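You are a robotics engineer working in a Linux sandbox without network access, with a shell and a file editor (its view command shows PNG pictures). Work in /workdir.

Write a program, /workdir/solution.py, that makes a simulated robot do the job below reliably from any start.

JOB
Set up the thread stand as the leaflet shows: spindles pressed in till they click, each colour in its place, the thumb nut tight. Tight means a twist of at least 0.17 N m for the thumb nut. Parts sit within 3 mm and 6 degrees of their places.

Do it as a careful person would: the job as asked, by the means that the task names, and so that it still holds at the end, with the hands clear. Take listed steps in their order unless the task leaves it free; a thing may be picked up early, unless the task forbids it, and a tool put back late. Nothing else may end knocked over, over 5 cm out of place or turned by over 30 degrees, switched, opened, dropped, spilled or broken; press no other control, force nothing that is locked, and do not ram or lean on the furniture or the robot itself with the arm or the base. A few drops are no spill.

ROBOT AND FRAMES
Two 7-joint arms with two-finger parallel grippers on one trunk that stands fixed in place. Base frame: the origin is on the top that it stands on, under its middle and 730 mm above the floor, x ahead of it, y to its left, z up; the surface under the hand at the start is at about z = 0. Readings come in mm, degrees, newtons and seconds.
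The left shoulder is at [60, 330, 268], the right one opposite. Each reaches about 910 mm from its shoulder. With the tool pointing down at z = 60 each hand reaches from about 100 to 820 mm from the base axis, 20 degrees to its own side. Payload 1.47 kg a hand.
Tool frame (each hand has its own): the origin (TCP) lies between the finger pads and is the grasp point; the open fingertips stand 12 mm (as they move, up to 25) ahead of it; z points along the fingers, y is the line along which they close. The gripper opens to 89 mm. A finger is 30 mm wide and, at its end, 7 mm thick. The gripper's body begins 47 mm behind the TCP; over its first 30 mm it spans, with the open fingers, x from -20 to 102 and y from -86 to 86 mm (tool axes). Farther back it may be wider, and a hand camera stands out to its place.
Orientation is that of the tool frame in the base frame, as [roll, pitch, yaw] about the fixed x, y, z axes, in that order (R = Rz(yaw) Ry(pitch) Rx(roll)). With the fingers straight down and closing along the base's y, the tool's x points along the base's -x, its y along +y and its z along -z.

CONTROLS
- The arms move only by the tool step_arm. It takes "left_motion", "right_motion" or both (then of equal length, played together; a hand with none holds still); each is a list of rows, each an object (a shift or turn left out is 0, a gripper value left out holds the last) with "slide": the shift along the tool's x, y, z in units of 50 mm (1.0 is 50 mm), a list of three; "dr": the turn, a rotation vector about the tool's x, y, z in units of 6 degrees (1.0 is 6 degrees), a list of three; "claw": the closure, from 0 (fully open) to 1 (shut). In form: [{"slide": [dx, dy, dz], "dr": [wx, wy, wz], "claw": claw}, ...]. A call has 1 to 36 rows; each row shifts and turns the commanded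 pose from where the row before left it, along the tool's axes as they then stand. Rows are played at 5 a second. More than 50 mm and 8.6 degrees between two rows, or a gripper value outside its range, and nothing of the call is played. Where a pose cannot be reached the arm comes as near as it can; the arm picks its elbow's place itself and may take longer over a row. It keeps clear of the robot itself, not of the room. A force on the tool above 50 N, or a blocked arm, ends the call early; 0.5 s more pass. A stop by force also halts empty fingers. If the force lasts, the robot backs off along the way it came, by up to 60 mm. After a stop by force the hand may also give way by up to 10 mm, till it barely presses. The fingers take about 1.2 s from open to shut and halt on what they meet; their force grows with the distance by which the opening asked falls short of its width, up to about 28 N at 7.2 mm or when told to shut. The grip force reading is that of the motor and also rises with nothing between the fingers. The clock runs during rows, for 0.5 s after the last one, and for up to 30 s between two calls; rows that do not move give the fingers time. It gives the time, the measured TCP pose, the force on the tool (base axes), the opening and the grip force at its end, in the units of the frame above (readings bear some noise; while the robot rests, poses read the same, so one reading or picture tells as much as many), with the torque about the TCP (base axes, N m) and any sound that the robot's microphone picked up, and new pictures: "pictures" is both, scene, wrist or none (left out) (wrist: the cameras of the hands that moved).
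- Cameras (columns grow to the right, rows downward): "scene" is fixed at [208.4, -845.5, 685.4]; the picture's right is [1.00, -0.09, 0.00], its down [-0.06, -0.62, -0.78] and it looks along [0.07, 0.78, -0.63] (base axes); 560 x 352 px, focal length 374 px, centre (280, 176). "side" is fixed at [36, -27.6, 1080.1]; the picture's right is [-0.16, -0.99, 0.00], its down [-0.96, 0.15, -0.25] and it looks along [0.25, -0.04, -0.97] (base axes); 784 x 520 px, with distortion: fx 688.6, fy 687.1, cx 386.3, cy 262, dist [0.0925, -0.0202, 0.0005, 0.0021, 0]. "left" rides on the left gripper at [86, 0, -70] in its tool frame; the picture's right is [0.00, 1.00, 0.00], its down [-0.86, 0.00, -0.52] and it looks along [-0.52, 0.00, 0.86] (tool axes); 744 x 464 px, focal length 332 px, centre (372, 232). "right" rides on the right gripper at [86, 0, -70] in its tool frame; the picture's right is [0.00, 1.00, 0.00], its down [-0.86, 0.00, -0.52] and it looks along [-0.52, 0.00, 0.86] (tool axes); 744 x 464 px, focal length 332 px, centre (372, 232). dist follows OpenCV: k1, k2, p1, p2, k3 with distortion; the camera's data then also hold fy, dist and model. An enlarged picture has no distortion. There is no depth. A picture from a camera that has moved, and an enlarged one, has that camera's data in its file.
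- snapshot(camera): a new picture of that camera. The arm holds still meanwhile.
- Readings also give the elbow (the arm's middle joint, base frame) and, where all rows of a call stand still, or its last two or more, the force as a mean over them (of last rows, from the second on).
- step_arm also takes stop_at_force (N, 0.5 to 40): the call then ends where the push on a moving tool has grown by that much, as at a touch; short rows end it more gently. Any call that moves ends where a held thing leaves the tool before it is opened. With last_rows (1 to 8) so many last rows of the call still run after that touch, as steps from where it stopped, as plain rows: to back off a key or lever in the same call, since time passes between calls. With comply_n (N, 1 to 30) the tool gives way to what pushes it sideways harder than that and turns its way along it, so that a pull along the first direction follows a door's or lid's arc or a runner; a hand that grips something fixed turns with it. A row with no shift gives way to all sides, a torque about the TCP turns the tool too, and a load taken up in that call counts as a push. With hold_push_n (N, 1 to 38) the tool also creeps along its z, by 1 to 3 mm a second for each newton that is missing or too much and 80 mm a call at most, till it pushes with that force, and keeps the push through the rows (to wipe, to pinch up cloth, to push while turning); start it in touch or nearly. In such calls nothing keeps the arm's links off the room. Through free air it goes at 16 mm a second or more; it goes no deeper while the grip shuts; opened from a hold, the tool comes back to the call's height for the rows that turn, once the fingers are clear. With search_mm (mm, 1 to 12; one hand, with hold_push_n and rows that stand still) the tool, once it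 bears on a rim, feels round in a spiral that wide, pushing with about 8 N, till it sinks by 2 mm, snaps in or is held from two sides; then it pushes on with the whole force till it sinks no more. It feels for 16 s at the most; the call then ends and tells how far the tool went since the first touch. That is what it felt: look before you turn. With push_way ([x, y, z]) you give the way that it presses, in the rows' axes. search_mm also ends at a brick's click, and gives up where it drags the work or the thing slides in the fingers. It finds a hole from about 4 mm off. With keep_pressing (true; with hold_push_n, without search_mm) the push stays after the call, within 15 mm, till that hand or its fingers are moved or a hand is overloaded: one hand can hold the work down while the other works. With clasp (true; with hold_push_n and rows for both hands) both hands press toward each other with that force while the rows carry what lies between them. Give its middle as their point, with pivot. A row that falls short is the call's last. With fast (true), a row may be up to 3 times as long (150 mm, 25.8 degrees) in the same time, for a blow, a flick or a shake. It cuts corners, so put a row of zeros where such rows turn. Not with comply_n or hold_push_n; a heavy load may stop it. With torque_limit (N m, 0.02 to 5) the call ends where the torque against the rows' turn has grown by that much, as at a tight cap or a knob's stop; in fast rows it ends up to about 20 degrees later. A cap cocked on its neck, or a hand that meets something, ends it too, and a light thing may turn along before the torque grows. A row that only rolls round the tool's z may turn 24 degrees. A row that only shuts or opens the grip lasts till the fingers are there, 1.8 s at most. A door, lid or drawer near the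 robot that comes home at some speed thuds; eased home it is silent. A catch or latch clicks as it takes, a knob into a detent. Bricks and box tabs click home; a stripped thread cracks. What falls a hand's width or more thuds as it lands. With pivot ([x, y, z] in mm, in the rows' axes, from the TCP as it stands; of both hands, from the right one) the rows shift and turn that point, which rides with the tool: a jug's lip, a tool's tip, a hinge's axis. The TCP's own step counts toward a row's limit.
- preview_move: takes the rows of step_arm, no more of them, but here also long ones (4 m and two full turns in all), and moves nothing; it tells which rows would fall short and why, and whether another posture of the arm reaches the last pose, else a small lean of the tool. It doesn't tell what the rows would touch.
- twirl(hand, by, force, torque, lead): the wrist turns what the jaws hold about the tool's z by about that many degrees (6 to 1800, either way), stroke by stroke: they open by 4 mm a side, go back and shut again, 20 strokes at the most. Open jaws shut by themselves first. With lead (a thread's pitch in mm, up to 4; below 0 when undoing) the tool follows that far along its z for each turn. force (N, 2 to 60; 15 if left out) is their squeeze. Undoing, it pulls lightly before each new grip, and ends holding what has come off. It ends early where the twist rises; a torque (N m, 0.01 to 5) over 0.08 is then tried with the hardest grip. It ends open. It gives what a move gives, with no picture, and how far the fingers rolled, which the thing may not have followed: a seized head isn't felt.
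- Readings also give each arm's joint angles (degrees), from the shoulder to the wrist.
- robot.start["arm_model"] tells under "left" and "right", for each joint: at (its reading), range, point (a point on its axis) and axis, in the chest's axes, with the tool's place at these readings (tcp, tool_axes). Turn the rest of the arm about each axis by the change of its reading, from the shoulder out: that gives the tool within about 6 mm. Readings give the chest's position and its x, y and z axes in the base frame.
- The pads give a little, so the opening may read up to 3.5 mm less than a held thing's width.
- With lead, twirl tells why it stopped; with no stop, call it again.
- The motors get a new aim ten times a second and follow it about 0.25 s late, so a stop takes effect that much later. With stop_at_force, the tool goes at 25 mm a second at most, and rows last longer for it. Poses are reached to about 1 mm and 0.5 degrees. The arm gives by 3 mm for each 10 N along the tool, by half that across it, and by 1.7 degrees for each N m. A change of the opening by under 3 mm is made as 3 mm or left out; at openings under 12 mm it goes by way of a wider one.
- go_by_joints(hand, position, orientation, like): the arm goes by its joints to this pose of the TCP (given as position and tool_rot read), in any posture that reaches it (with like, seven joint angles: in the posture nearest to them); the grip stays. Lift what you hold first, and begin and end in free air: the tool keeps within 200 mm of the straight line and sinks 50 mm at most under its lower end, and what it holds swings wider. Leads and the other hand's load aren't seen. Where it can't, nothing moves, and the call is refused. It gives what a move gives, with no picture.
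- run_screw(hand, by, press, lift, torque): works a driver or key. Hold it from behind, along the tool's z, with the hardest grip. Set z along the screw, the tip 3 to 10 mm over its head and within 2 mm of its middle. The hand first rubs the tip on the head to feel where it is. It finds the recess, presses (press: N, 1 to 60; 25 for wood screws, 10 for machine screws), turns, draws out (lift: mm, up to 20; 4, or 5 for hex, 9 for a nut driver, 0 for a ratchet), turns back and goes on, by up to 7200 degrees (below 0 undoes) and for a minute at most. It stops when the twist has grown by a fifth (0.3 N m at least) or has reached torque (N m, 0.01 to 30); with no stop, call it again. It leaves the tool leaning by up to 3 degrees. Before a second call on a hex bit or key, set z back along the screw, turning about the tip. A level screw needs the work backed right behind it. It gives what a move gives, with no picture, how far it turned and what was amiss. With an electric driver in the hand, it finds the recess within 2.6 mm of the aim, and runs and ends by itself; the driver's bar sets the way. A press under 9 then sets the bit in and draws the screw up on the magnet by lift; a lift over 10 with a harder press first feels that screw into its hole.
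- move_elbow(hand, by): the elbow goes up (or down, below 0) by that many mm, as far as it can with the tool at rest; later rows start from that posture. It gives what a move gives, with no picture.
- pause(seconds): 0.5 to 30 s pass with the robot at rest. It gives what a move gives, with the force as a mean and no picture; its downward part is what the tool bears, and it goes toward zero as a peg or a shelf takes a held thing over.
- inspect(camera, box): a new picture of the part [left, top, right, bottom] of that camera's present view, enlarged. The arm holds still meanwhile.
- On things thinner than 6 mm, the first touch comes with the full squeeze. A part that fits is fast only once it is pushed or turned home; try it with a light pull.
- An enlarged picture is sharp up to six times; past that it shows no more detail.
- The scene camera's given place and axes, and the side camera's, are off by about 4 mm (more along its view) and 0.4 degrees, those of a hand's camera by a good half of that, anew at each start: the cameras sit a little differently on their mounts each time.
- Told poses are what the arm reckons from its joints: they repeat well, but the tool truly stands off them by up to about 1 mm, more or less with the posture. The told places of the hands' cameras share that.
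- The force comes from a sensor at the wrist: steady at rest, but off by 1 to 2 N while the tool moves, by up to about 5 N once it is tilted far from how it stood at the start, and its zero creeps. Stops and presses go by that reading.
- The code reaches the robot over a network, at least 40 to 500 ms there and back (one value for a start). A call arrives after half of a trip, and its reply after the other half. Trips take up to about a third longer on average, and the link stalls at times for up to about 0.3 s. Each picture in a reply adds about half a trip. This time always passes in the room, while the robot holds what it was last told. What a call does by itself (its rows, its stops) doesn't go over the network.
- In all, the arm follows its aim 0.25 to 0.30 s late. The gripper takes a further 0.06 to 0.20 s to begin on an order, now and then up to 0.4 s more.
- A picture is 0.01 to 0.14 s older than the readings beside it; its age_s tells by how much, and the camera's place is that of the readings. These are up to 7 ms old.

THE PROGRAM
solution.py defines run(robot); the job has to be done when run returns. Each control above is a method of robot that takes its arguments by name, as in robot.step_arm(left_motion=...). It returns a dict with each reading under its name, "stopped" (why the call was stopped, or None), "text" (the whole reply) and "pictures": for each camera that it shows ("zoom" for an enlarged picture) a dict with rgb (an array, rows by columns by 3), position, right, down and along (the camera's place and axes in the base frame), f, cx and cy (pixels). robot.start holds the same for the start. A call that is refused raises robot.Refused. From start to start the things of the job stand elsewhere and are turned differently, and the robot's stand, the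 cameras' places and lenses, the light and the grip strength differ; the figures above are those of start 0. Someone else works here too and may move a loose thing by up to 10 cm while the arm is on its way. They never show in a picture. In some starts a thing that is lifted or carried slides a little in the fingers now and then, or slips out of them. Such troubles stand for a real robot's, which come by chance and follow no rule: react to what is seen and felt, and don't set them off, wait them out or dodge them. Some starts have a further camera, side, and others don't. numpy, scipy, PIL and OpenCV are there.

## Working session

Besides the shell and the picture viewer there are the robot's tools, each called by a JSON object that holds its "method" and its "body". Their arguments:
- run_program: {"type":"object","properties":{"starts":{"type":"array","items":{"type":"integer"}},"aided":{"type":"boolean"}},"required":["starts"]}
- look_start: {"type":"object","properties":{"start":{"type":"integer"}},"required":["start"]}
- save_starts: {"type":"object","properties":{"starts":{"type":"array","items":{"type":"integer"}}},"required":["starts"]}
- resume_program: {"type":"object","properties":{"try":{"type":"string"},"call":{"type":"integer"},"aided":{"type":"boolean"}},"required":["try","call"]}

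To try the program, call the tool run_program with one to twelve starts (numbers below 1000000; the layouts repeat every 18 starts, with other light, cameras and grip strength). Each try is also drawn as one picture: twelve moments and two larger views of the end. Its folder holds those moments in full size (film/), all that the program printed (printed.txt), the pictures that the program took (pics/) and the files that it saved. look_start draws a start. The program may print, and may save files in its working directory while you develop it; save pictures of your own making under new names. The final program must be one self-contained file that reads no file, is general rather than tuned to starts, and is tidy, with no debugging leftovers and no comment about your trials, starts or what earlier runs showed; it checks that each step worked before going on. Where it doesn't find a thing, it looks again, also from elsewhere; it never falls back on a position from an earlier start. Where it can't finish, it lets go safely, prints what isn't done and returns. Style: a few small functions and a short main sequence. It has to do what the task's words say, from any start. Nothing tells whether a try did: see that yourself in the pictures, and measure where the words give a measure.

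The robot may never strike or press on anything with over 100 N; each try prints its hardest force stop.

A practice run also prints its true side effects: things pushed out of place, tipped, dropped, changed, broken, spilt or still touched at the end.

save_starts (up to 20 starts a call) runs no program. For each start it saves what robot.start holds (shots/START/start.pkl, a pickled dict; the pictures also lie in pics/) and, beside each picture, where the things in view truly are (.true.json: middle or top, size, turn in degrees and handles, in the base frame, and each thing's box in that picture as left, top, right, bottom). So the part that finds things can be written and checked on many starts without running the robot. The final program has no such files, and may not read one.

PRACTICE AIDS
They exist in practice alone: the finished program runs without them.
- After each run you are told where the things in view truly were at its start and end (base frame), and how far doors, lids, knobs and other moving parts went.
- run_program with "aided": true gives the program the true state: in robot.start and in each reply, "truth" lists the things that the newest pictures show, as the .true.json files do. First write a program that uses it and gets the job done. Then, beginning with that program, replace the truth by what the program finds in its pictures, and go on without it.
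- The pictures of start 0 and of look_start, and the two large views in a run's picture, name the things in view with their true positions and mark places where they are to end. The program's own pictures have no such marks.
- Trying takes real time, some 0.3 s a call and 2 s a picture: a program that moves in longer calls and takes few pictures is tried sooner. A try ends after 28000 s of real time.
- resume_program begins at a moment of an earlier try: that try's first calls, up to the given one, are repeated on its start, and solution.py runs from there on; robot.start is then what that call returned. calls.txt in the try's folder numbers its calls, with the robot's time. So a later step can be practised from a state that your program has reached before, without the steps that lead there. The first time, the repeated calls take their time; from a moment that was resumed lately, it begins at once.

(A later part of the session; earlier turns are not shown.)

```bash
cd /workdir && cat src/60_room.py src/70_finder.py
```

```text
# ------------------------------------------------------------------ keeping clear

TRAVEL_GAP = 12.0
LIFT = 45.0


class Room:
    """What the arms have to keep clear of: the things on the table, the walls and each other."""

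    def __init__(self, hands, things):
        self.hands, self.things = hands, things
        self.fixtures = [(TABLE, np.eye(4)), (TRUNK, np.eye(4))]
        self.fixtures += [(COLUMN, shift(*hand.chain.shoulder[:2])) for hand in hands]
        self.limits = np.array([max(hand.pose[0, 3] for hand in hands) + 160, hands[0].chain.shoulder[1] + 145])

    def other(self, hand):
        return self.hands[hand is self.hands[0]]

    def update(self, thing, pose):
        """Notes a thing's pose, and that of the parts which are stuck in it."""
        for part in self.things:
            if part.base is thing:
                self.update(part, pose @ inverse(thing.pose) @ part.pose)
        thing.pose, thing.hint = pose, None

    def floor(self, points):
        """The height of the table, the boards or the stand under the points, leaving out what is near an edge."""
        heights = np.zeros(len(points))
        for thing in self.things:
            if thing.pose is not None and thing.kind in (STANDS, RACKS, TRAYS):
                flat = apply(inverse(thing.pose), points) * (X + Y)
                for solid in thing.shape.solids:
                    over = (flat @ solid.normals[:-2].T - solid.offsets[:-2]).max(1) < -3
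                    heights[over] = PLATE_TOP if solid is STAND.solids[0] else solid.most[2]
        return heights

    def obstacles(self, but=()):
        held = [hand.load for hand in self.hands]
        return [(thing.shape, thing.pose) for thing in self.things
                if thing.pose is not None and thing not in held and thing not in but]

    def gap(self, shape, pose, but=()):
        return min(gap_between(shape, pose, *other) for other in self.fixtures + self.obstacles(but))

    def is_clear(self, shape, pose, gap, but=()):
        near_first = sorted(self.fixtures + self.obstacles(but), key=lambda other: norm((other[1] - pose)[:2, 3]))
        return all(gap_between(shape, pose, *other) > gap for other in near_first)

    def hidden_share(self, points, eye, but):
        """The share of the points that other parts hide from the eye."""
        hidden = np.zeros(len(points), bool)
        for thing in self.things:
            if thing.pose is not None and thing.host and thing is not but:
                hidden |= thing.shape.hides(apply(inverse(thing.pose), eye), apply(inverse(thing.pose), points))
        return hidden.mean()

    def arm_gap(self, hand, joints, parked=False):
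        """How near an arm's links come to anything, and its gripper to the walls and the other arm."""
        other = self.other(hand)
        other_joints = other.park_joints if parked else other.joints
        (centres, radii), (other_centres, other_radii) = hand.chain.balls(joints), other.chain.balls(other_joints)
        tool, other_tool = hand.chain.forward(joints)[2], other.chain.forward(other_joints)[2]
        gripper = hand_shape(OPEN)
        obstacles = self.fixtures[:2] + self.obstacles() + [(gripper, other_tool)]
        reach = np.vstack([centres + radii[:, None], apply(tool, gripper.corners)])[:, :2].max(0)
        return min((self.limits - reach).min(),
                   (norm(centres[:, None] - other_centres) - radii[:, None] - other_radii).min(),
                   gripper.gap_to(apply(inverse(tool), other_centres), other_radii),
                   gripper.gap_to(apply(inverse(tool), centres[:2]), radii[:2]),
                   gap_between(gripper, tool, gripper, other_tool),
                   *[shape.gap_to(apply(inverse(pose), centres), radii) for shape, pose in obstacles])

    def posture(self, hand, *poses, like=0.0, parked=False):
        """Joint angles for the first pose, in a posture that reaches all the poses and keeps clear; or None."""
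        for swivel in sorted(SWIVELS, key=lambda angle: abs(angle - like)):
            postures = []
            for pose in poses:
                joints = hand.chain.solve(pose, swivel)
                if joints is None or self.arm_gap(hand, joints, parked) < TRAVEL_GAP:
                    break
                postures.append(joints)
            else:
                if np.ptp(postures, axis=0).max() < 60:
                    return postures[0]
        return None

    def tool_gap(self, hand, tool):
        load = self.gap(hand.load.shape, tool @ hand.load_pose) if hand.load else FAR
        return min(load, self.gap(hand_shape(round(hand.opening)), tool))

    def gap_at(self, hand, joints):
        return min(self.tool_gap(hand, hand.chain.forward(joints)[2]), self.arm_gap(hand, joints))

    def sweep_is_clear(self, hand, start, end, gap, lag):
        """Whether a move by joints keeps the gap or, within lag steps of a tight start or end, gets no tighter."""
        length = norm((hand.chain.forward(end)[2] - hand.chain.forward(start)[2])[:3, 3])
        count = int(max(length / 15, np.abs(end - start).max() / 8)) + 2
        first, last = self.gap_at(hand, start), self.gap_at(hand, end)
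        return all(self.gap_at(hand, start + (end - start) * k / count)
                   >= min(gap, first + 2 * max(k - lag, -1), last + 2 * max(count - k - lag, -1))
                   for k in range(1, count))

    def routes(self, hand, pose, joints):
        """Lists of (pose, joints) that lead to a goal, ever higher above the table."""
        def raised(tool, like, height):
            tool = nudged(tool, Z * (height - tool[2, 3]))
            return tool, self.posture(hand, tool, like=like[2])

        goal = (pose, joints)
        yield [goal]
        for height in max(pose[2, 3], hand.pose[2, 3]) + np.array([5, 45, 90, 150, 220]):
            up, over = raised(hand.pose, hand.joints, height), raised(pose, joints, height)
            middle = raised(hand.park, np.zeros(3), height)
            for route in ([up], [over], [up, over], [middle], [up, middle], [middle, over], [up, middle, over]):
                if all(stop is not None and self.gap_at(hand, stop) >= TRAVEL_GAP for _, stop in route):
                    yield route + [goal]

    def travel(self, hand, pose, joints=None):
        """Takes a hand through free air to a pose."""
        joints = self.posture(hand, pose) if joints is None else joints
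        if joints is None:
            raise NoWay(f'the {hand.name} hand cannot reach {pose[:3, 3].round()}')
        for gap, lag in ((TRAVEL_GAP, 2), (3, 2), (3, 9)):
            for route in self.routes(hand, pose, joints):
                stops = [hand.joints] + [stop for _, stop in route]
                if all(self.sweep_is_clear(hand, a, b, gap, lag) for a, b in zip(stops, stops[1:])):
                    for stop in route:
                        hand.swing_to(*stop)
                    return
        if not self.back_away(hand):
            raise NoWay(f'the {hand.name} hand has no free way to {pose[:3, 3].round()}')
        self.travel(hand, pose, joints)

    def back_away(self, hand):
        """Moves a hand that is hemmed in a little, the way that gains it most room. Tells whether there is one."""
        start, options = self.tool_gap(hand, hand.aim), []
        for way in product((-1, 0, 1), (-1, 0, 1), (0.1, 1)):
            stops = [nudged(hand.aim, length * unit(np.array(way))) for length in (5, 10, 20, 30)]
            gains = [self.tool_gap(hand, stop) - start for stop in stops]
            if min(gains) > -0.5 and gains[-1] > 3 and self.posture(hand, *stops, like=hand.joints[2]) is not None:
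                options.append((stops[-1], sum(gains)))
        return bool(options) and not hand.glide(best(options)[0], pace=4, stop_at_force=5)

    def lift(self, hand):
        """Lifts a load that has just been gripped: straight up where there is room, else back along the fingers."""
        stops = [nudged(hand.aim, up * Z) for up in np.linspace(LIFT, 5, 5)]
        roomy = all(self.is_clear(hand_shape(round(hand.opening)), stop, 0) for stop in stops)
        upright = roomy and self.posture(hand, *stops, like=hand.joints[2]) is not None
        hand.slide(LIFT * (Z if upright else -hand.aim[:3, 2]), pace=8)

    def choose_park(self, hand):
        """Moves a hand's waiting place as far outward as the walls allow."""
        about = shift(*hand.chain.shoulder)
        for angle in (35, 25, 15, 8):
            pose = about @ turn(angle * np.sign(about[1, 3]) * Z) @ inverse(about) @ nudged(hand.park, 50 * Z)
            joints = self.posture(hand, pose)
            if joints is not None:
                hand.park, hand.park_joints = pose, joints
                return

    def park(self, hand):
        if norm((hand.pose - hand.park)[:3, 3]) > 5:
            self.travel(hand, hand.park)

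    def hand_for(self, point):
        """The hand that gets to a point best; the other one gets out of its way."""
        hand = min(self.hands, key=lambda hand: 2 * norm(hand.chain.shoulder - point) + norm(hand.pose[:3, 3] - point))
        self.park(self.other(hand))
        return hand


# ------------------------------------------------------------------ finding things

AGREES = 0.55  # the share of its outline that has to lie on edges for a thing to count as found
SIDES = ((-90, 0), (90, 0), (0, 0))
TABLE_TILES = [np.array([x, y, BOARD_TOP]) for x in (130, 290, 450) for y in range(-540, 451, 165)]


def search(picture, thing, centre, half_width, step):
    """Tries a thing's resting poses all over a square of the table. Gives (pose, score) pairs, the likeliest first."""
    shape, scale = thing.shape, picture.scale(centre)
    mask, edges = picture.colours[thing.colour] * picture.uncovered, picture.edge_maps(0.5 * step * scale)
    to_colour = np.pad(cv2.distanceTransform((mask == 0).astype(np.uint8), cv2.DIST_L2, 3), 1, mode='edge') / scale
    mask, found, offsets = np.pad(mask, 1, constant_values=0.6), [], grid(min(10 * step, half_width), step)
    for tile, rest in product(grid(half_width + 10 * step, 21 * step) + centre * (X + Y), thing.kind.rests):
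        pose = shift(*tile) @ rest
        spots = offsets[to_colour[picture.cells(apply(pose, shape.core.mean(0)) + offsets)] < 9 + thing.kind.step]
        if len(spots):
            skin = apply(pose, some(shape.skin(apply(inverse(pose), picture.eye)), 30))
            shares = mask[picture.cells(skin + spots[:, None])].sum(1) / max(len(skin), 3)
            spots, shares = spots[shares > 0.3], shares[shares > 0.3]
        if len(spots):
            points, directions = (some(rows, 100) for rows in picture.contour(shape, pose))
            on_edges = edges[(picture.ways(points, directions), *picture.cells(points + spots[:, None]))].mean(1)
            scores = on_edges * np.sqrt(shares)
            found.append((nudged(pose, spots[scores.argmax()]), scores.max()))
    return sorted(found, key=lambda fit: -fit[1])


def colour_share(picture, thing, pose):
    skin = apply(pose, thing.shape.skin(apply(inverse(pose), picture.eye)))
    skin = skin[picture.shows(skin)]
    return sample(picture.colours[thing.colour], picture.project(skin)).sum() / max(len(skin), 4) if len(skin) else 0


def fit_thing(pictures, thing, guess, loose=False):
    """A thing's pose near the guess, and how well it agrees with the pictures: not at all if its colour is missing."""
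    if thing.host is None:
        spread = LOOSE if loose else (4, 4, 1, 0.1, 0.1, 2)
        pose, agreement = fit_edges(pictures, thing.shape, guess, spread, in_view=0.3)
    elif thing.is_rod and tilt_of(guess) % 170 < 10:
        foot = min(thing.kind.alike(guess), key=lambda pose: pose[2, 3])
        pose, agreement = fit_edges(pictures, thing.shape, guess, (2, 2, 0.7, 0.7, 0.7, 3), foot, in_view=0.4)
    else:
        spread = (4, 4, 4, 8, 8, 4) if loose else (2.5, 2.5, 1, *[60 / thing.shape.radius] * 2, 3)
        pose, agreement = fit_edges(pictures, thing.shape, guess, spread, in_view=0.6)
    coloured = thing.is_rod or max(colour_share(picture, thing, pose) for picture in pictures) > 0.4
    return pose, agreement * coloured


class Finder:
    """Keeps the things' poses up to date from the hand cameras' pictures."""

    def __init__(self, room, leaflet):
        self.room, self.leaflet = room, leaflet

    def screens(self, but):
        return [(thing.shape, thing.pose) for thing in self.room.things
                if not (thing.lost or thing is but or thing.base and thing.base.lost)] + self.room.fixtures[1:]

    def look(self, hand, points=None, border=8.0, at=None):
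        """A picture in which all that is known counts as a screen, save the thing looked at."""
        return hand.look(points, border, self.screens(at))

    def view(self, hand, point, side=0, pitch=0, distance=290):
        """Aims a hand's camera at a point, from about that side as seen from the shoulder. Tells whether it could."""
        heading = np.degrees(np.arctan2(*(point - hand.chain.shoulder)[1::-1]))
        for aside, farther, less in product((0, -25, 25), (0, 50, 110), (0, 15, -25, 30, -50)):
            tool = tool_turn(heading + side + aside, pitch - less)
            tool[:3, 3] = point - apply(tool @ hand.mount, Z * (distance + farther))
            if self.room.gap(hand_shape(OPEN), tool) > 2 * TRAVEL_GAP:
                with suppress(NoWay):
                    self.room.travel(hand, tool)
                    if not hand.load:
                        hand.set_opening(OPEN)
                    return True
        return False

    def circle(self, hand, thing, pose, sides):
        """Pictures of a thing at a pose, from each (side, pitch) that can be reached."""
        return [self.look(hand, apply(pose, thing.shape.corners), 15, at=thing)
                for side in sides if self.view(hand, apply(pose, thing.shape.middle), *side)]

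    def calibrate(self, hand, stand):
        """Finds how the camera truly sits on the hand, from views of the stand."""
        self.room.park(self.room.other(hand))
        pictures = self.circle(hand, stand, stand.pose, ((-100, 0), (0, 25), (20, -15), (100, 0)))
        agreements = [fit_edges([picture], stand.shape, stand.pose, LOOSE)[1] for picture in pictures]
        if len(pictures) < 2 or min(agreements) < 0.5:
            raise stand.doubt('is not where it was')
        offset, stand.pose = fit_mount(pictures, stand.shape, stand.pose)
        hand.mount = hand.mount @ offset

    def settled(self, thing, pose, eye, most):
        """The pose moved along the line of sight until the thing rests on what is under it, if that is within most."""
        shape = thing.shape
        if thing.host is None:
            return nudged(pose, (eye - pose[:3, 3]) * pose[2, 3] / (pose[2, 3] - eye[2]), swing(pose[:3, 2], Z))
        if thing.is_rod and tilt_of(pose) % 170 < 10:
            return pose
        if np.radians(tilt_of(pose)) * np.ptp(shape.corners[:, 0]) < 3:
            pose = nudged(pose @ shift(*shape.middle), rotation_vector=swing(pose[:3, 2], Z)) @ shift(*-shape.middle)
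        for _ in range(3):
            points, sight = apply(pose, shape.feelers), apply(pose, shape.middle) - eye
            drop = (points[:, 2] - self.room.floor(points)).min()
            if abs(drop) < most:
                pose = nudged(pose, -sight * drop / min(sight[2], -0.5 * norm(sight)))
        return pose

    def confirm(self, hand, thing, *guesses):
        """Takes a thing as found if a new picture shows it close to one of the guesses."""
        picture = self.look(hand, np.vstack([apply(guess, thing.shape.corners) for guess in guesses]), at=thing)
        pose, agreement = best(fit_thing([picture], thing, guess) for guess in guesses)
        if agreement > AGREES:
            self.room.update(thing, self.settled(thing, pose, picture.eye, 3))
        return agreement > AGREES

    def check_others(self, hand, but):
        """Raises a Setback if something that should be in plain view is not there."""
        picture = self.look(hand)
        for thing in self.room.things:
            if not (thing.lost or thing.base or thing is but) and norm(thing.middle - picture.eye) < 350:
                picture.screens = self.screens(thing)
                if picture.shows(picture.contour(thing.shape, thing.pose)[0]).mean() > 0.6:
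                    if fit_edges([picture], thing.shape, thing.pose, (3, 3, 1, 1, 1, 1))[1] < 0.25:
                        raise thing.doubt('is not where it was')

    def is_on_leaflet(self, picture, spot):
        """Whether a spot is seen against the leaflet, whose edges and lines look much like rods."""
        behind, to_leaflet = picture.on_level(picture.project(spot + grid(12, 12)), 0), inverse(self.leaflet.pose)
        return LEAFLET.hides(apply(to_leaflet, picture.eye), apply(to_leaflet, behind)).any()

    def candidates(self, hand, picture, thing, centre, half_width):
        """Looks closely at the likeliest places of a thing in a square of the table. Gives (pose, agreement) pairs."""
        tried, step = [], thing.kind.step
        for guess, score in search(picture, thing, centre, half_width, step):
            spot = apply(guess, thing.shape.middle)
            is_new = all(norm(spot - other) > min(thing.shape.radius, 40) for other in tried)
            if score > 0.4 and len(tried) < 3 and is_new and not (thing.is_rod and self.is_on_leaflet(picture, spot)):
                tried.append(spot)
                close = self.look(hand, apply(guess, thing.shape.corners), 6 * step)
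                guesses = [guess] + [pose for pose, _ in search(close, thing, spot, 5 * step, step / 2)[:3]]
                pose, agreement = best(fit_thing([close], thing, self.settled(thing, guess, close.eye, FAR), loose=True)
                                       for guess in guesses)
                yield self.settled(thing, pose, close.eye, FAR), agreement

    def scan(self, hand, centre, half_width, things):
        """Seeks the lost ones of the things in a square of the table, from where the hand is."""
        for thing in (thing for thing in things if thing.lost):
            picture = self.look(hand, centre + grid(half_width, half_width), 0)
            for pose, agreement in self.candidates(hand, picture, thing, centre, half_width):
                if agreement > AGREES:
                    self.room.update(thing, pose)
                    break

    def verify(self, hand, thing, guess):
        """Takes a thing as found if pictures from several sides all show it at one pose near the guess."""
        pictures = [self.look(hand, apply(guess, thing.shape.corners), 15)] + self.circle(hand, thing, guess, SIDES)
        sight = unit(apply(guess, thing.shape.middle) - pictures[0].eye)
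        pose, agreement = best(fit_thing(pictures, thing, nudged(guess, depth * sight), loose=True)
                               for depth in (0, -12, 12)[:1 if thing.host is None else 3])
        if agreement > AGREES:
            self.room.update(thing, self.settled(thing, pose, apply(pose, thing.shape.middle) + 300 * Z, 3))
        return agreement > AGREES

    def seek(self, thing):
        """Looks for a lost thing where it should be, then all over the table and from several sides."""
        near = apply(thing.hint, thing.shape.middle) * (X + Y) + BOARD_TOP * Z
        hand = self.room.hand_for(near)
        for side in SIDES[::-1] if thing.pose is not None else ():
            if self.view(hand, thing.middle, *side) and self.confirm(hand, thing, thing.pose, thing.hint):
                return
        tiles = sorted(TABLE_TILES, key=lambda tile: norm(tile - near))
        for side, tile in [*product((0, 80, -80), [near]), *product((0, -80), tiles[:6]), *product((20, 90), tiles)]:
            hand = self.room.hand_for(tile)
            if self.view(hand, tile, side):
                fits = self.candidates(hand, self.look(hand, tile + grid(130, 130), 0), thing, tile, 130)
                for pose, agreement in sorted(fits, key=lambda fit: -fit[1]):
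                    if agreement > 0.5 and self.verify(hand, thing, pose):
                        return
        raise GiveUp(f'the {thing.name} is nowhere to be seen')
```

```bash
cd /workdir && cat src/20_models.py src/30_vision.py
```

```text
# ------------------------------------------------------------------ the kit

# In the stand's frame x runs to the right and y to the mast, as in the leaflet's view from above.
PLATE_TOP, SEAT_TOP, PIN_TOP, SOCKET_TOP = 20.0, 32.0, 34.8, 50.0
SEATS = ((-75, -10), (0, -10), (75, -10))
PINS = ((-37.5, -47), (37.5, -47))
SOCKET = (0, 42)
THREAD_PITCH, THREAD_LENGTH = 1.0, 6.0
BOARD_TOP = 8.0
RACK_SPINDLES = ((-15, -65), (-15, 0), (-15, 65))
RACK_MAST = (80, 50)


def post(at, half, zs):
    return block((at[0] - half, at[0] + half), (at[1] - half, at[1] + half), zs)


STAND = Shape(
    block((-124.8, 124.8), (-61.7, 61.7), (4, 18.7), 21.6), post(SOCKET, 11.3, (PLATE_TOP, SOCKET_TOP)),
    *[drum(PLATE_TOP, SEAT_TOP, 25.85, at=at) for at in SEATS],
    *[drum(PLATE_TOP, PIN_TOP - 1, 2.6, at=at, count=12) for at in PINS],
    marks=[rim(*size, at, 24) for at in SEATS for size in ((SEAT_TOP, 5.5), (SEAT_TOP - 1.5, 4.05))]
    + [rim(PIN_TOP, 1.6, at, 12) for at in PINS], spacing=4)
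RACK = Shape(
    block((-125, 125), (-105, 105), (0, BOARD_TOP), 10), post(RACK_MAST, 12.6, (BOARD_TOP, 42)),
    *[drum(BOARD_TOP, 30, 10, at=at, count=24) for at in RACK_SPINDLES], spacing=4)
TRAY = Shape(block((-125, 125), (-110, 110), (0, BOARD_TOP), 10),
             *[block((74, 113), (y - 4.5, y + 4.5), (BOARD_TOP, 20)) for y in (-55, 55)], spacing=4)
SHEET = shift(z=8) @ turn(-60 * Y)
LEAFLET = Shape(block((11.5, 78), (-169, -32), (0, 0.1), 12, SHEET),
                block((0, 297), (-210, 210), (-2, 0), 0, SHEET), spacing=8)
BOBBIN = Shape(drum(0.8, 10.8, 9.9), drum(0, 0.8, 10.45), drum(10.8, 11.6, 10.45),
               marks=[rim(11.6, 3.3), rim(0, 3.3, facing=-1)], bare=2)
SPINDLE = Shape(drum(1, 99, 4, count=24), drum(0, 1, 3, 4, count=24), drum(99, 100, 4, 3, count=24), spacing=2)
HOLDER = Shape(drum(0, 34, 17.1, 12), marks=[rim(34, 4.45)])
CONE = Shape(drum(5.5, 70.7, 24, 15.7), drum(0, 5.5, 25.1, 24.1), drum(70.7, 78, 11.25, 10.05),
             marks=[rim(78, 6.8)], bare=2)
MAST = Shape(post((0, 0), 6, (0, 180.4)), post((0, 0), 4, (180.4, 188)),
             drum(188, 196.4, 3, count=16), drum(196.4, 198, 3, 2, count=16),
             marks=[rim(0, 6.05, count=80, square=True)], spacing=3)
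BAR = Shape(block((-92, 92), (-10, 10), (0, 8)), *[drum(4, 5, 5.7, at=(x, -27.2), count=24) for x, _ in SEATS],
            marks=[rim(8, 4.4, square=True)], spacing=3)
NUT = Shape(drum(10.8, 18.9, 11.3), drum(0, 10.8, 7.95), drum(18.9, 21.1, 11.3, 9.75), true_to=0.9)


# ------------------------------------------------------------------ pictures

WAYS = 12  # the number of edge directions that are told apart
LOOSE = (5, 5, 4, 0.4, 0.4, 2)  # how far off an uncalibrated camera may see a large thing: three shifts, three turns
SCATTER = np.random.default_rng(0).normal(size=(3000, 6)) * np.linspace(0.3, 1.3, 3000)[:, None]


def camera_pose(shot):
    pose = shift(*shot['position'])
    pose[:3, :3] = Rotation.from_matrix(np.array([shot['right'], shot['down'], shot['along']]).T).as_matrix()
    return pose


def table_grey(rgb):
    """The colour of the bare table, from a picture that shows much of it."""
    pixels = rgb[:len(rgb) * 5 // 8:4, ::4][15:, 37:-37].reshape(-1, 3).astype(float)
    return np.median(pixels[(np.ptp(pixels, axis=1) < 0.25 * pixels.max(1)) & (pixels.max(1) > 50)], 0)


def sample(image, pixels):
    flat = pixels.reshape(len(pixels), -1, 2).astype(np.float32)
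    values = cv2.remap(image, flat, None, cv2.INTER_LINEAR, borderMode=cv2.BORDER_REPLICATE)
    return values.reshape(*pixels.shape[:-1], -1)


class Picture:
    """A hand camera's picture. grey is the table's colour in it; screens are (shape, pose) pairs that hide things."""

    def __init__(self, shot, camera, grey=None, screens=()):
        self.rgb, self.focal, self.camera, self.grey, self.screens = shot['rgb'], shot['f'], camera, grey, screens
        self.centre = np.array([shot['cx'], shot['cy']]) - 0.5
        self.size = np.array(self.rgb.shape[1::-1])

    @property
    def eye(self):
        return self.camera[:3, 3]

    @cached_property
    def tones(self):
        return np.log(cv2.GaussianBlur(self.rgb.astype(np.float32), (0, 0), 0.8) + 60)

    @cached_property
    def colours(self):
        """A mask for each colour."""
        rgb = np.log((cv2.GaussianBlur(self.rgb.astype(np.float32), (0, 0), 0.8) + 4) / (self.grey + 4))
        red, blue, light = rgb[..., 0] - rgb[..., 1], rgb[..., 2] - rgb[..., 1], rgb.max(-1)
        masks = {'green': red < -0.11,
                 'red': red + 0.6 * blue > 0.24,
                 'blue': (blue > 0.05) & (blue - 0.1 * light > 0.13),
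                 'yellow': (blue < -0.42) & (light > -0.9) | (blue < -0.15) & (light > 0.35),
                 'black': (light < -0.38) & (red < 0.23) & (blue < 0.08),
                 'wood': (red > 0.13) & (blue < -0.2) & (light > -0.7),
                 'steel': (np.abs(red) < 0.12) & (np.abs(blue + 0.06) < 0.12) & self.busy}
        return {name: mask.astype(np.float32) for name, mask in masks.items()}

    @cached_property
    def slopes(self):
        """The tones' gradients as complex numbers, squared so that opposite ones add up."""
        return (((cv2.Sobel(self.tones, -1, 1, 0) + 1j * cv2.Sobel(self.tones, -1, 0, 1)) / 4) ** 2).sum(-1)

    @property
    def busy(self):
        """A mask of what lies within a few mm of an edge."""
        to_edge = cv2.distanceTransform((np.abs(self.slopes) < 0.06 ** 2).astype(np.uint8), cv2.DIST_L2, 3)
        return to_edge < 5 * self.focal / self.eye[2]

    def edge_maps(self, reach):
        """For each of WAYS directions, how clear an edge across it is within reach (pixels) of each pixel."""
        clearness = np.clip((np.sqrt(np.abs(self.slopes)) - 0.03) / 0.1, 0, 1)
        disc, maps = cv2.getStructuringElement(cv2.MORPH_ELLIPSE, (int(reach) * 2 + 1,) * 2), []
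        for way in range(WAYS):
            across = np.cos(np.angle(self.slopes) - 2 * np.pi * way / WAYS) > 0.8
            widened = cv2.dilate((clearness * across).astype(np.float32), disc)
            maps.append(cv2.GaussianBlur(widened, (0, 0), 0.3 + reach / 2))
        return np.pad(maps, ((0, 0), (1, 1), (1, 1)), constant_values=0.4)

    def project(self, points, camera=None):
        camera = self.camera if camera is None else camera
        local = (points - camera[:3, 3]) @ camera[:3, :3]
        return self.centre + self.focal * local[..., :2] / np.maximum(local[..., 2:], 1)

    def cells(self, points):
        """The rows and columns of the points in a map that has a rim of one pixel for all outside the picture."""
        pixels = np.clip(self.project(points) + 1.5, 0, self.size + 1).astype(int)
        return pixels[..., 1], pixels[..., 0]

    def normals(self, points, directions):
        return unit(self.project(points + 0.1 * directions) - self.project(points))[:, ::-1] * [1, -1]

    def ways(self, points, directions):
        return np.round(np.arctan2(*self.normals(points, directions).T[::-1]) * WAYS / np.pi).astype(int) % WAYS

    def contour(self, shape, pose):
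        """A shape's contour points and their directions, thinned out where an edge is seen nearly end on."""
        eye = apply(inverse(pose), self.eye)
        points, directions = shape.contour(eye)
        spans = np.minimum(norm(np.cross(directions, unit(points - eye))) / 0.3, 1)
        kept = np.diff(np.floor(np.cumsum(spans)), prepend=0) > 0
        return apply(pose, points[kept]), directions[kept] @ pose[:3, :3].T

    def shown_contour(self, shape, pose):
        points, directions = self.contour(shape, pose)
        shown = self.shows(points)
        return points[shown], directions[shown]

    def on_level(self, pixels, height):
        """Where the rays through the pixels meet a level plane."""
        flat = (np.asarray(pixels, float) - self.centre) / self.focal
        rays = np.concatenate([flat, np.ones_like(flat[..., :1])], -1) @ self.camera[:3, :3].T
        return self.eye + rays * (height - self.eye[2]) / np.minimum(rays[..., 2:], -0.05)

    def scale(self, point):
        """Pixels per mm at a point."""
        return self.focal / max((point - self.eye) @ self.camera[:3, 2], 20)

    def shows(self, points, border=3):
        pixels = self.project(points)
        shown = ((pixels > border) & (pixels < self.size - 1 - border)).all(-1)
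        for shape, pose in self.screens:
            shown[shown] = ~shape.hides(apply(inverse(pose), self.eye), apply(inverse(pose), points[shown]))
        return shown

    @cached_property
    def uncovered(self):
        """A mask of all but the screens."""
        pixels = np.dstack(np.meshgrid(*[np.arange(1.5, length, 4) for length in self.size]))
        mask = self.shows(self.on_level(pixels.reshape(-1, 2), PLATE_TOP + 2), 0).reshape(pixels.shape[:2])
        return cv2.erode(mask.astype(np.uint8).repeat(4, 0).repeat(4, 1), np.ones((5, 5), np.uint8))

    def edges_near(self, pixels, normals, reach):
        """How far along each normal the likeliest edge lies, and how clear it is (0 to 1)."""
        steps = np.arange(-np.ceil(reach) - 2, np.ceil(reach) + 3)
        lines = pixels[:, None] + steps[:, None] * normals[:, None]
        along = (normals[:, ::-1] * [1, -1])[:, None]
        tones = np.mean([sample(self.tones, lines + k * along) for k in (-1.5, 0, 1.5)], 0)
        slope = norm(tones[:, 2:] - tones[:, :-2])
        before, peak, after, steps = slope[:, :-2], slope[:, 1:-1], slope[:, 2:], steps[2:-2]
        clearness = np.clip((peak - 0.02) / 0.06, 0, None) * ((peak >= before) & (peak > after))
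        best = np.arange(len(pixels)), (np.sqrt(clearness) * np.exp(-1.5 * (steps / reach) ** 2)).argmax(1)
        fraction = (before - after)[best] / np.minimum(2 * (before - 2 * peak + after)[best], -1e-6)
        return steps[best[1]] + np.clip(fraction, -1, 1), np.minimum(clearness[best], 1)


@dataclass
class Match:
    """Contour points of a shape, paired with edges in a picture."""
    points: np.ndarray
    pixels: np.ndarray
    normals: np.ndarray
    weights: np.ndarray
    tolerance: float

    def misses(self, picture, pose, camera=None):
        seen = picture.project(apply(pose, self.points), camera)
        return ((seen - self.pixels) * self.normals).sum(1) / self.tolerance


def match_edges(picture, shape, pose, reach):
    points, directions = picture.shown_contour(shape, pose)
    pixels, normals = picture.project(points), picture.normals(points, directions)
    reach = max(reach * picture.scale(apply(pose, shape.middle)), 2)
    offsets, clearness = picture.edges_near(pixels, normals, reach) if len(points) else np.zeros((2, 0))
    tolerance = reach / 3
    weights = np.sqrt(clearness / (1 + (offsets / tolerance) ** 2))
    return Match(apply(inverse(pose), points), pixels + offsets[:, None] * normals, normals, weights, tolerance)


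def scatter_scores(picture, shape, guess, spread, about):
    """How well the contour lies on edges after each of many small moves away from the guess."""
    points, directions = (some(rows, 120) for rows in picture.shown_contour(shape, guess))
    local, moves = apply(inverse(about), points), (SCATTER * spread)[:, None]
    moved = apply(about, local + moves[..., :3] + np.cross(np.radians(moves[..., 3:]), local))
    edges = picture.edge_maps(0.2 * max(spread[:3]) * picture.scale(apply(guess, shape.middle)))
    return edges[(picture.ways(points, directions), *picture.cells(moved))].sum(1)


def fit_edges(pictures, shape, guess, spread, about=None, in_view=0.0):
    """Lays a shape's contour on the pictures' edges. Gives the pose and the share of the contour that agrees.

    spread says how far the pose may be from the guess: three shifts and three turns in the frame about, else in
    the base's axes at the shape's middle. What is missing from the share in_view counts as not agreeing.
    """
    def pose_at(values):
        move, rotation = (values * spread).reshape(2, 3)
        return about @ shift(*move) @ turn(rotation) @ inverse(about) @ guess

    def refined(values, reach):
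        def residuals(values):
            pose = pose_at(values)
            return np.concatenate([m.weights * m.misses(p, pose) for p, m in zip(pictures, matches)] + [3 * values])

        for near in np.maximum(np.geomspace(reach, 0.7 * shape.true_to, 4 + int(2 * reach)), shape.true_to):
            matches = [match_edges(picture, shape, pose_at(values), near) for picture in pictures]
            values = gauss_newton(residuals, values)
        weights = np.concatenate([m.weights for m in matches])
        return pose_at(values), (weights > 0.5).sum() / max(len(weights), in_view * whole, 30)

    about = shift(*apply(guess, shape.middle)) if about is None else about
    whole = sum(len(picture.contour(shape, guess)[0]) for picture in pictures)
    scores = sum(scatter_scores(picture, shape, guess, spread, about) for picture in pictures)
    return best([refined(np.zeros(6), 3)] + [refined(values, 1.5) for values in SCATTER[np.argsort(-scores)[:3]]])


def best(fits):
    return max(fits, key=lambda fit: fit[1])


def gauss_newton(residuals, values, step=1e-3):
    now = residuals(values)
    slopes = np.array([(residuals(values + step * axis) - now) / step for axis in np.eye(len(values))]).T
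    return values - np.linalg.lstsq(slopes, now, rcond=None)[0]


def fit_mount(pictures, shape, guess):
    """From pictures of one shape taken from several sides: the camera's offset on its mount, and the shape's pose."""
    spread = np.array([3, 3, 3, 0.3, 0.3, 0.3, 5, 5, 0.5, 0.1, 0.1, 3])

    def poses_at(values):
        move, rotation, *nudge = (values * spread).reshape(4, 3)
        return shift(*move) @ turn(rotation), nudged(guess, *nudge)

    def residuals(values):
        offset, pose = poses_at(values)
        misses = [m.weights * m.misses(p, pose, p.camera @ offset) for p, m in zip(pictures, matches)]
        return np.concatenate(misses + [10 * values])

    matches = [match_edges(p, shape, fit_edges([p], shape, guess, LOOSE)[0], 0.5) for p in pictures]
    values = np.zeros(12)
    for _ in range(3):
        values = gauss_newton(residuals, values)
    return poses_at(values)
```

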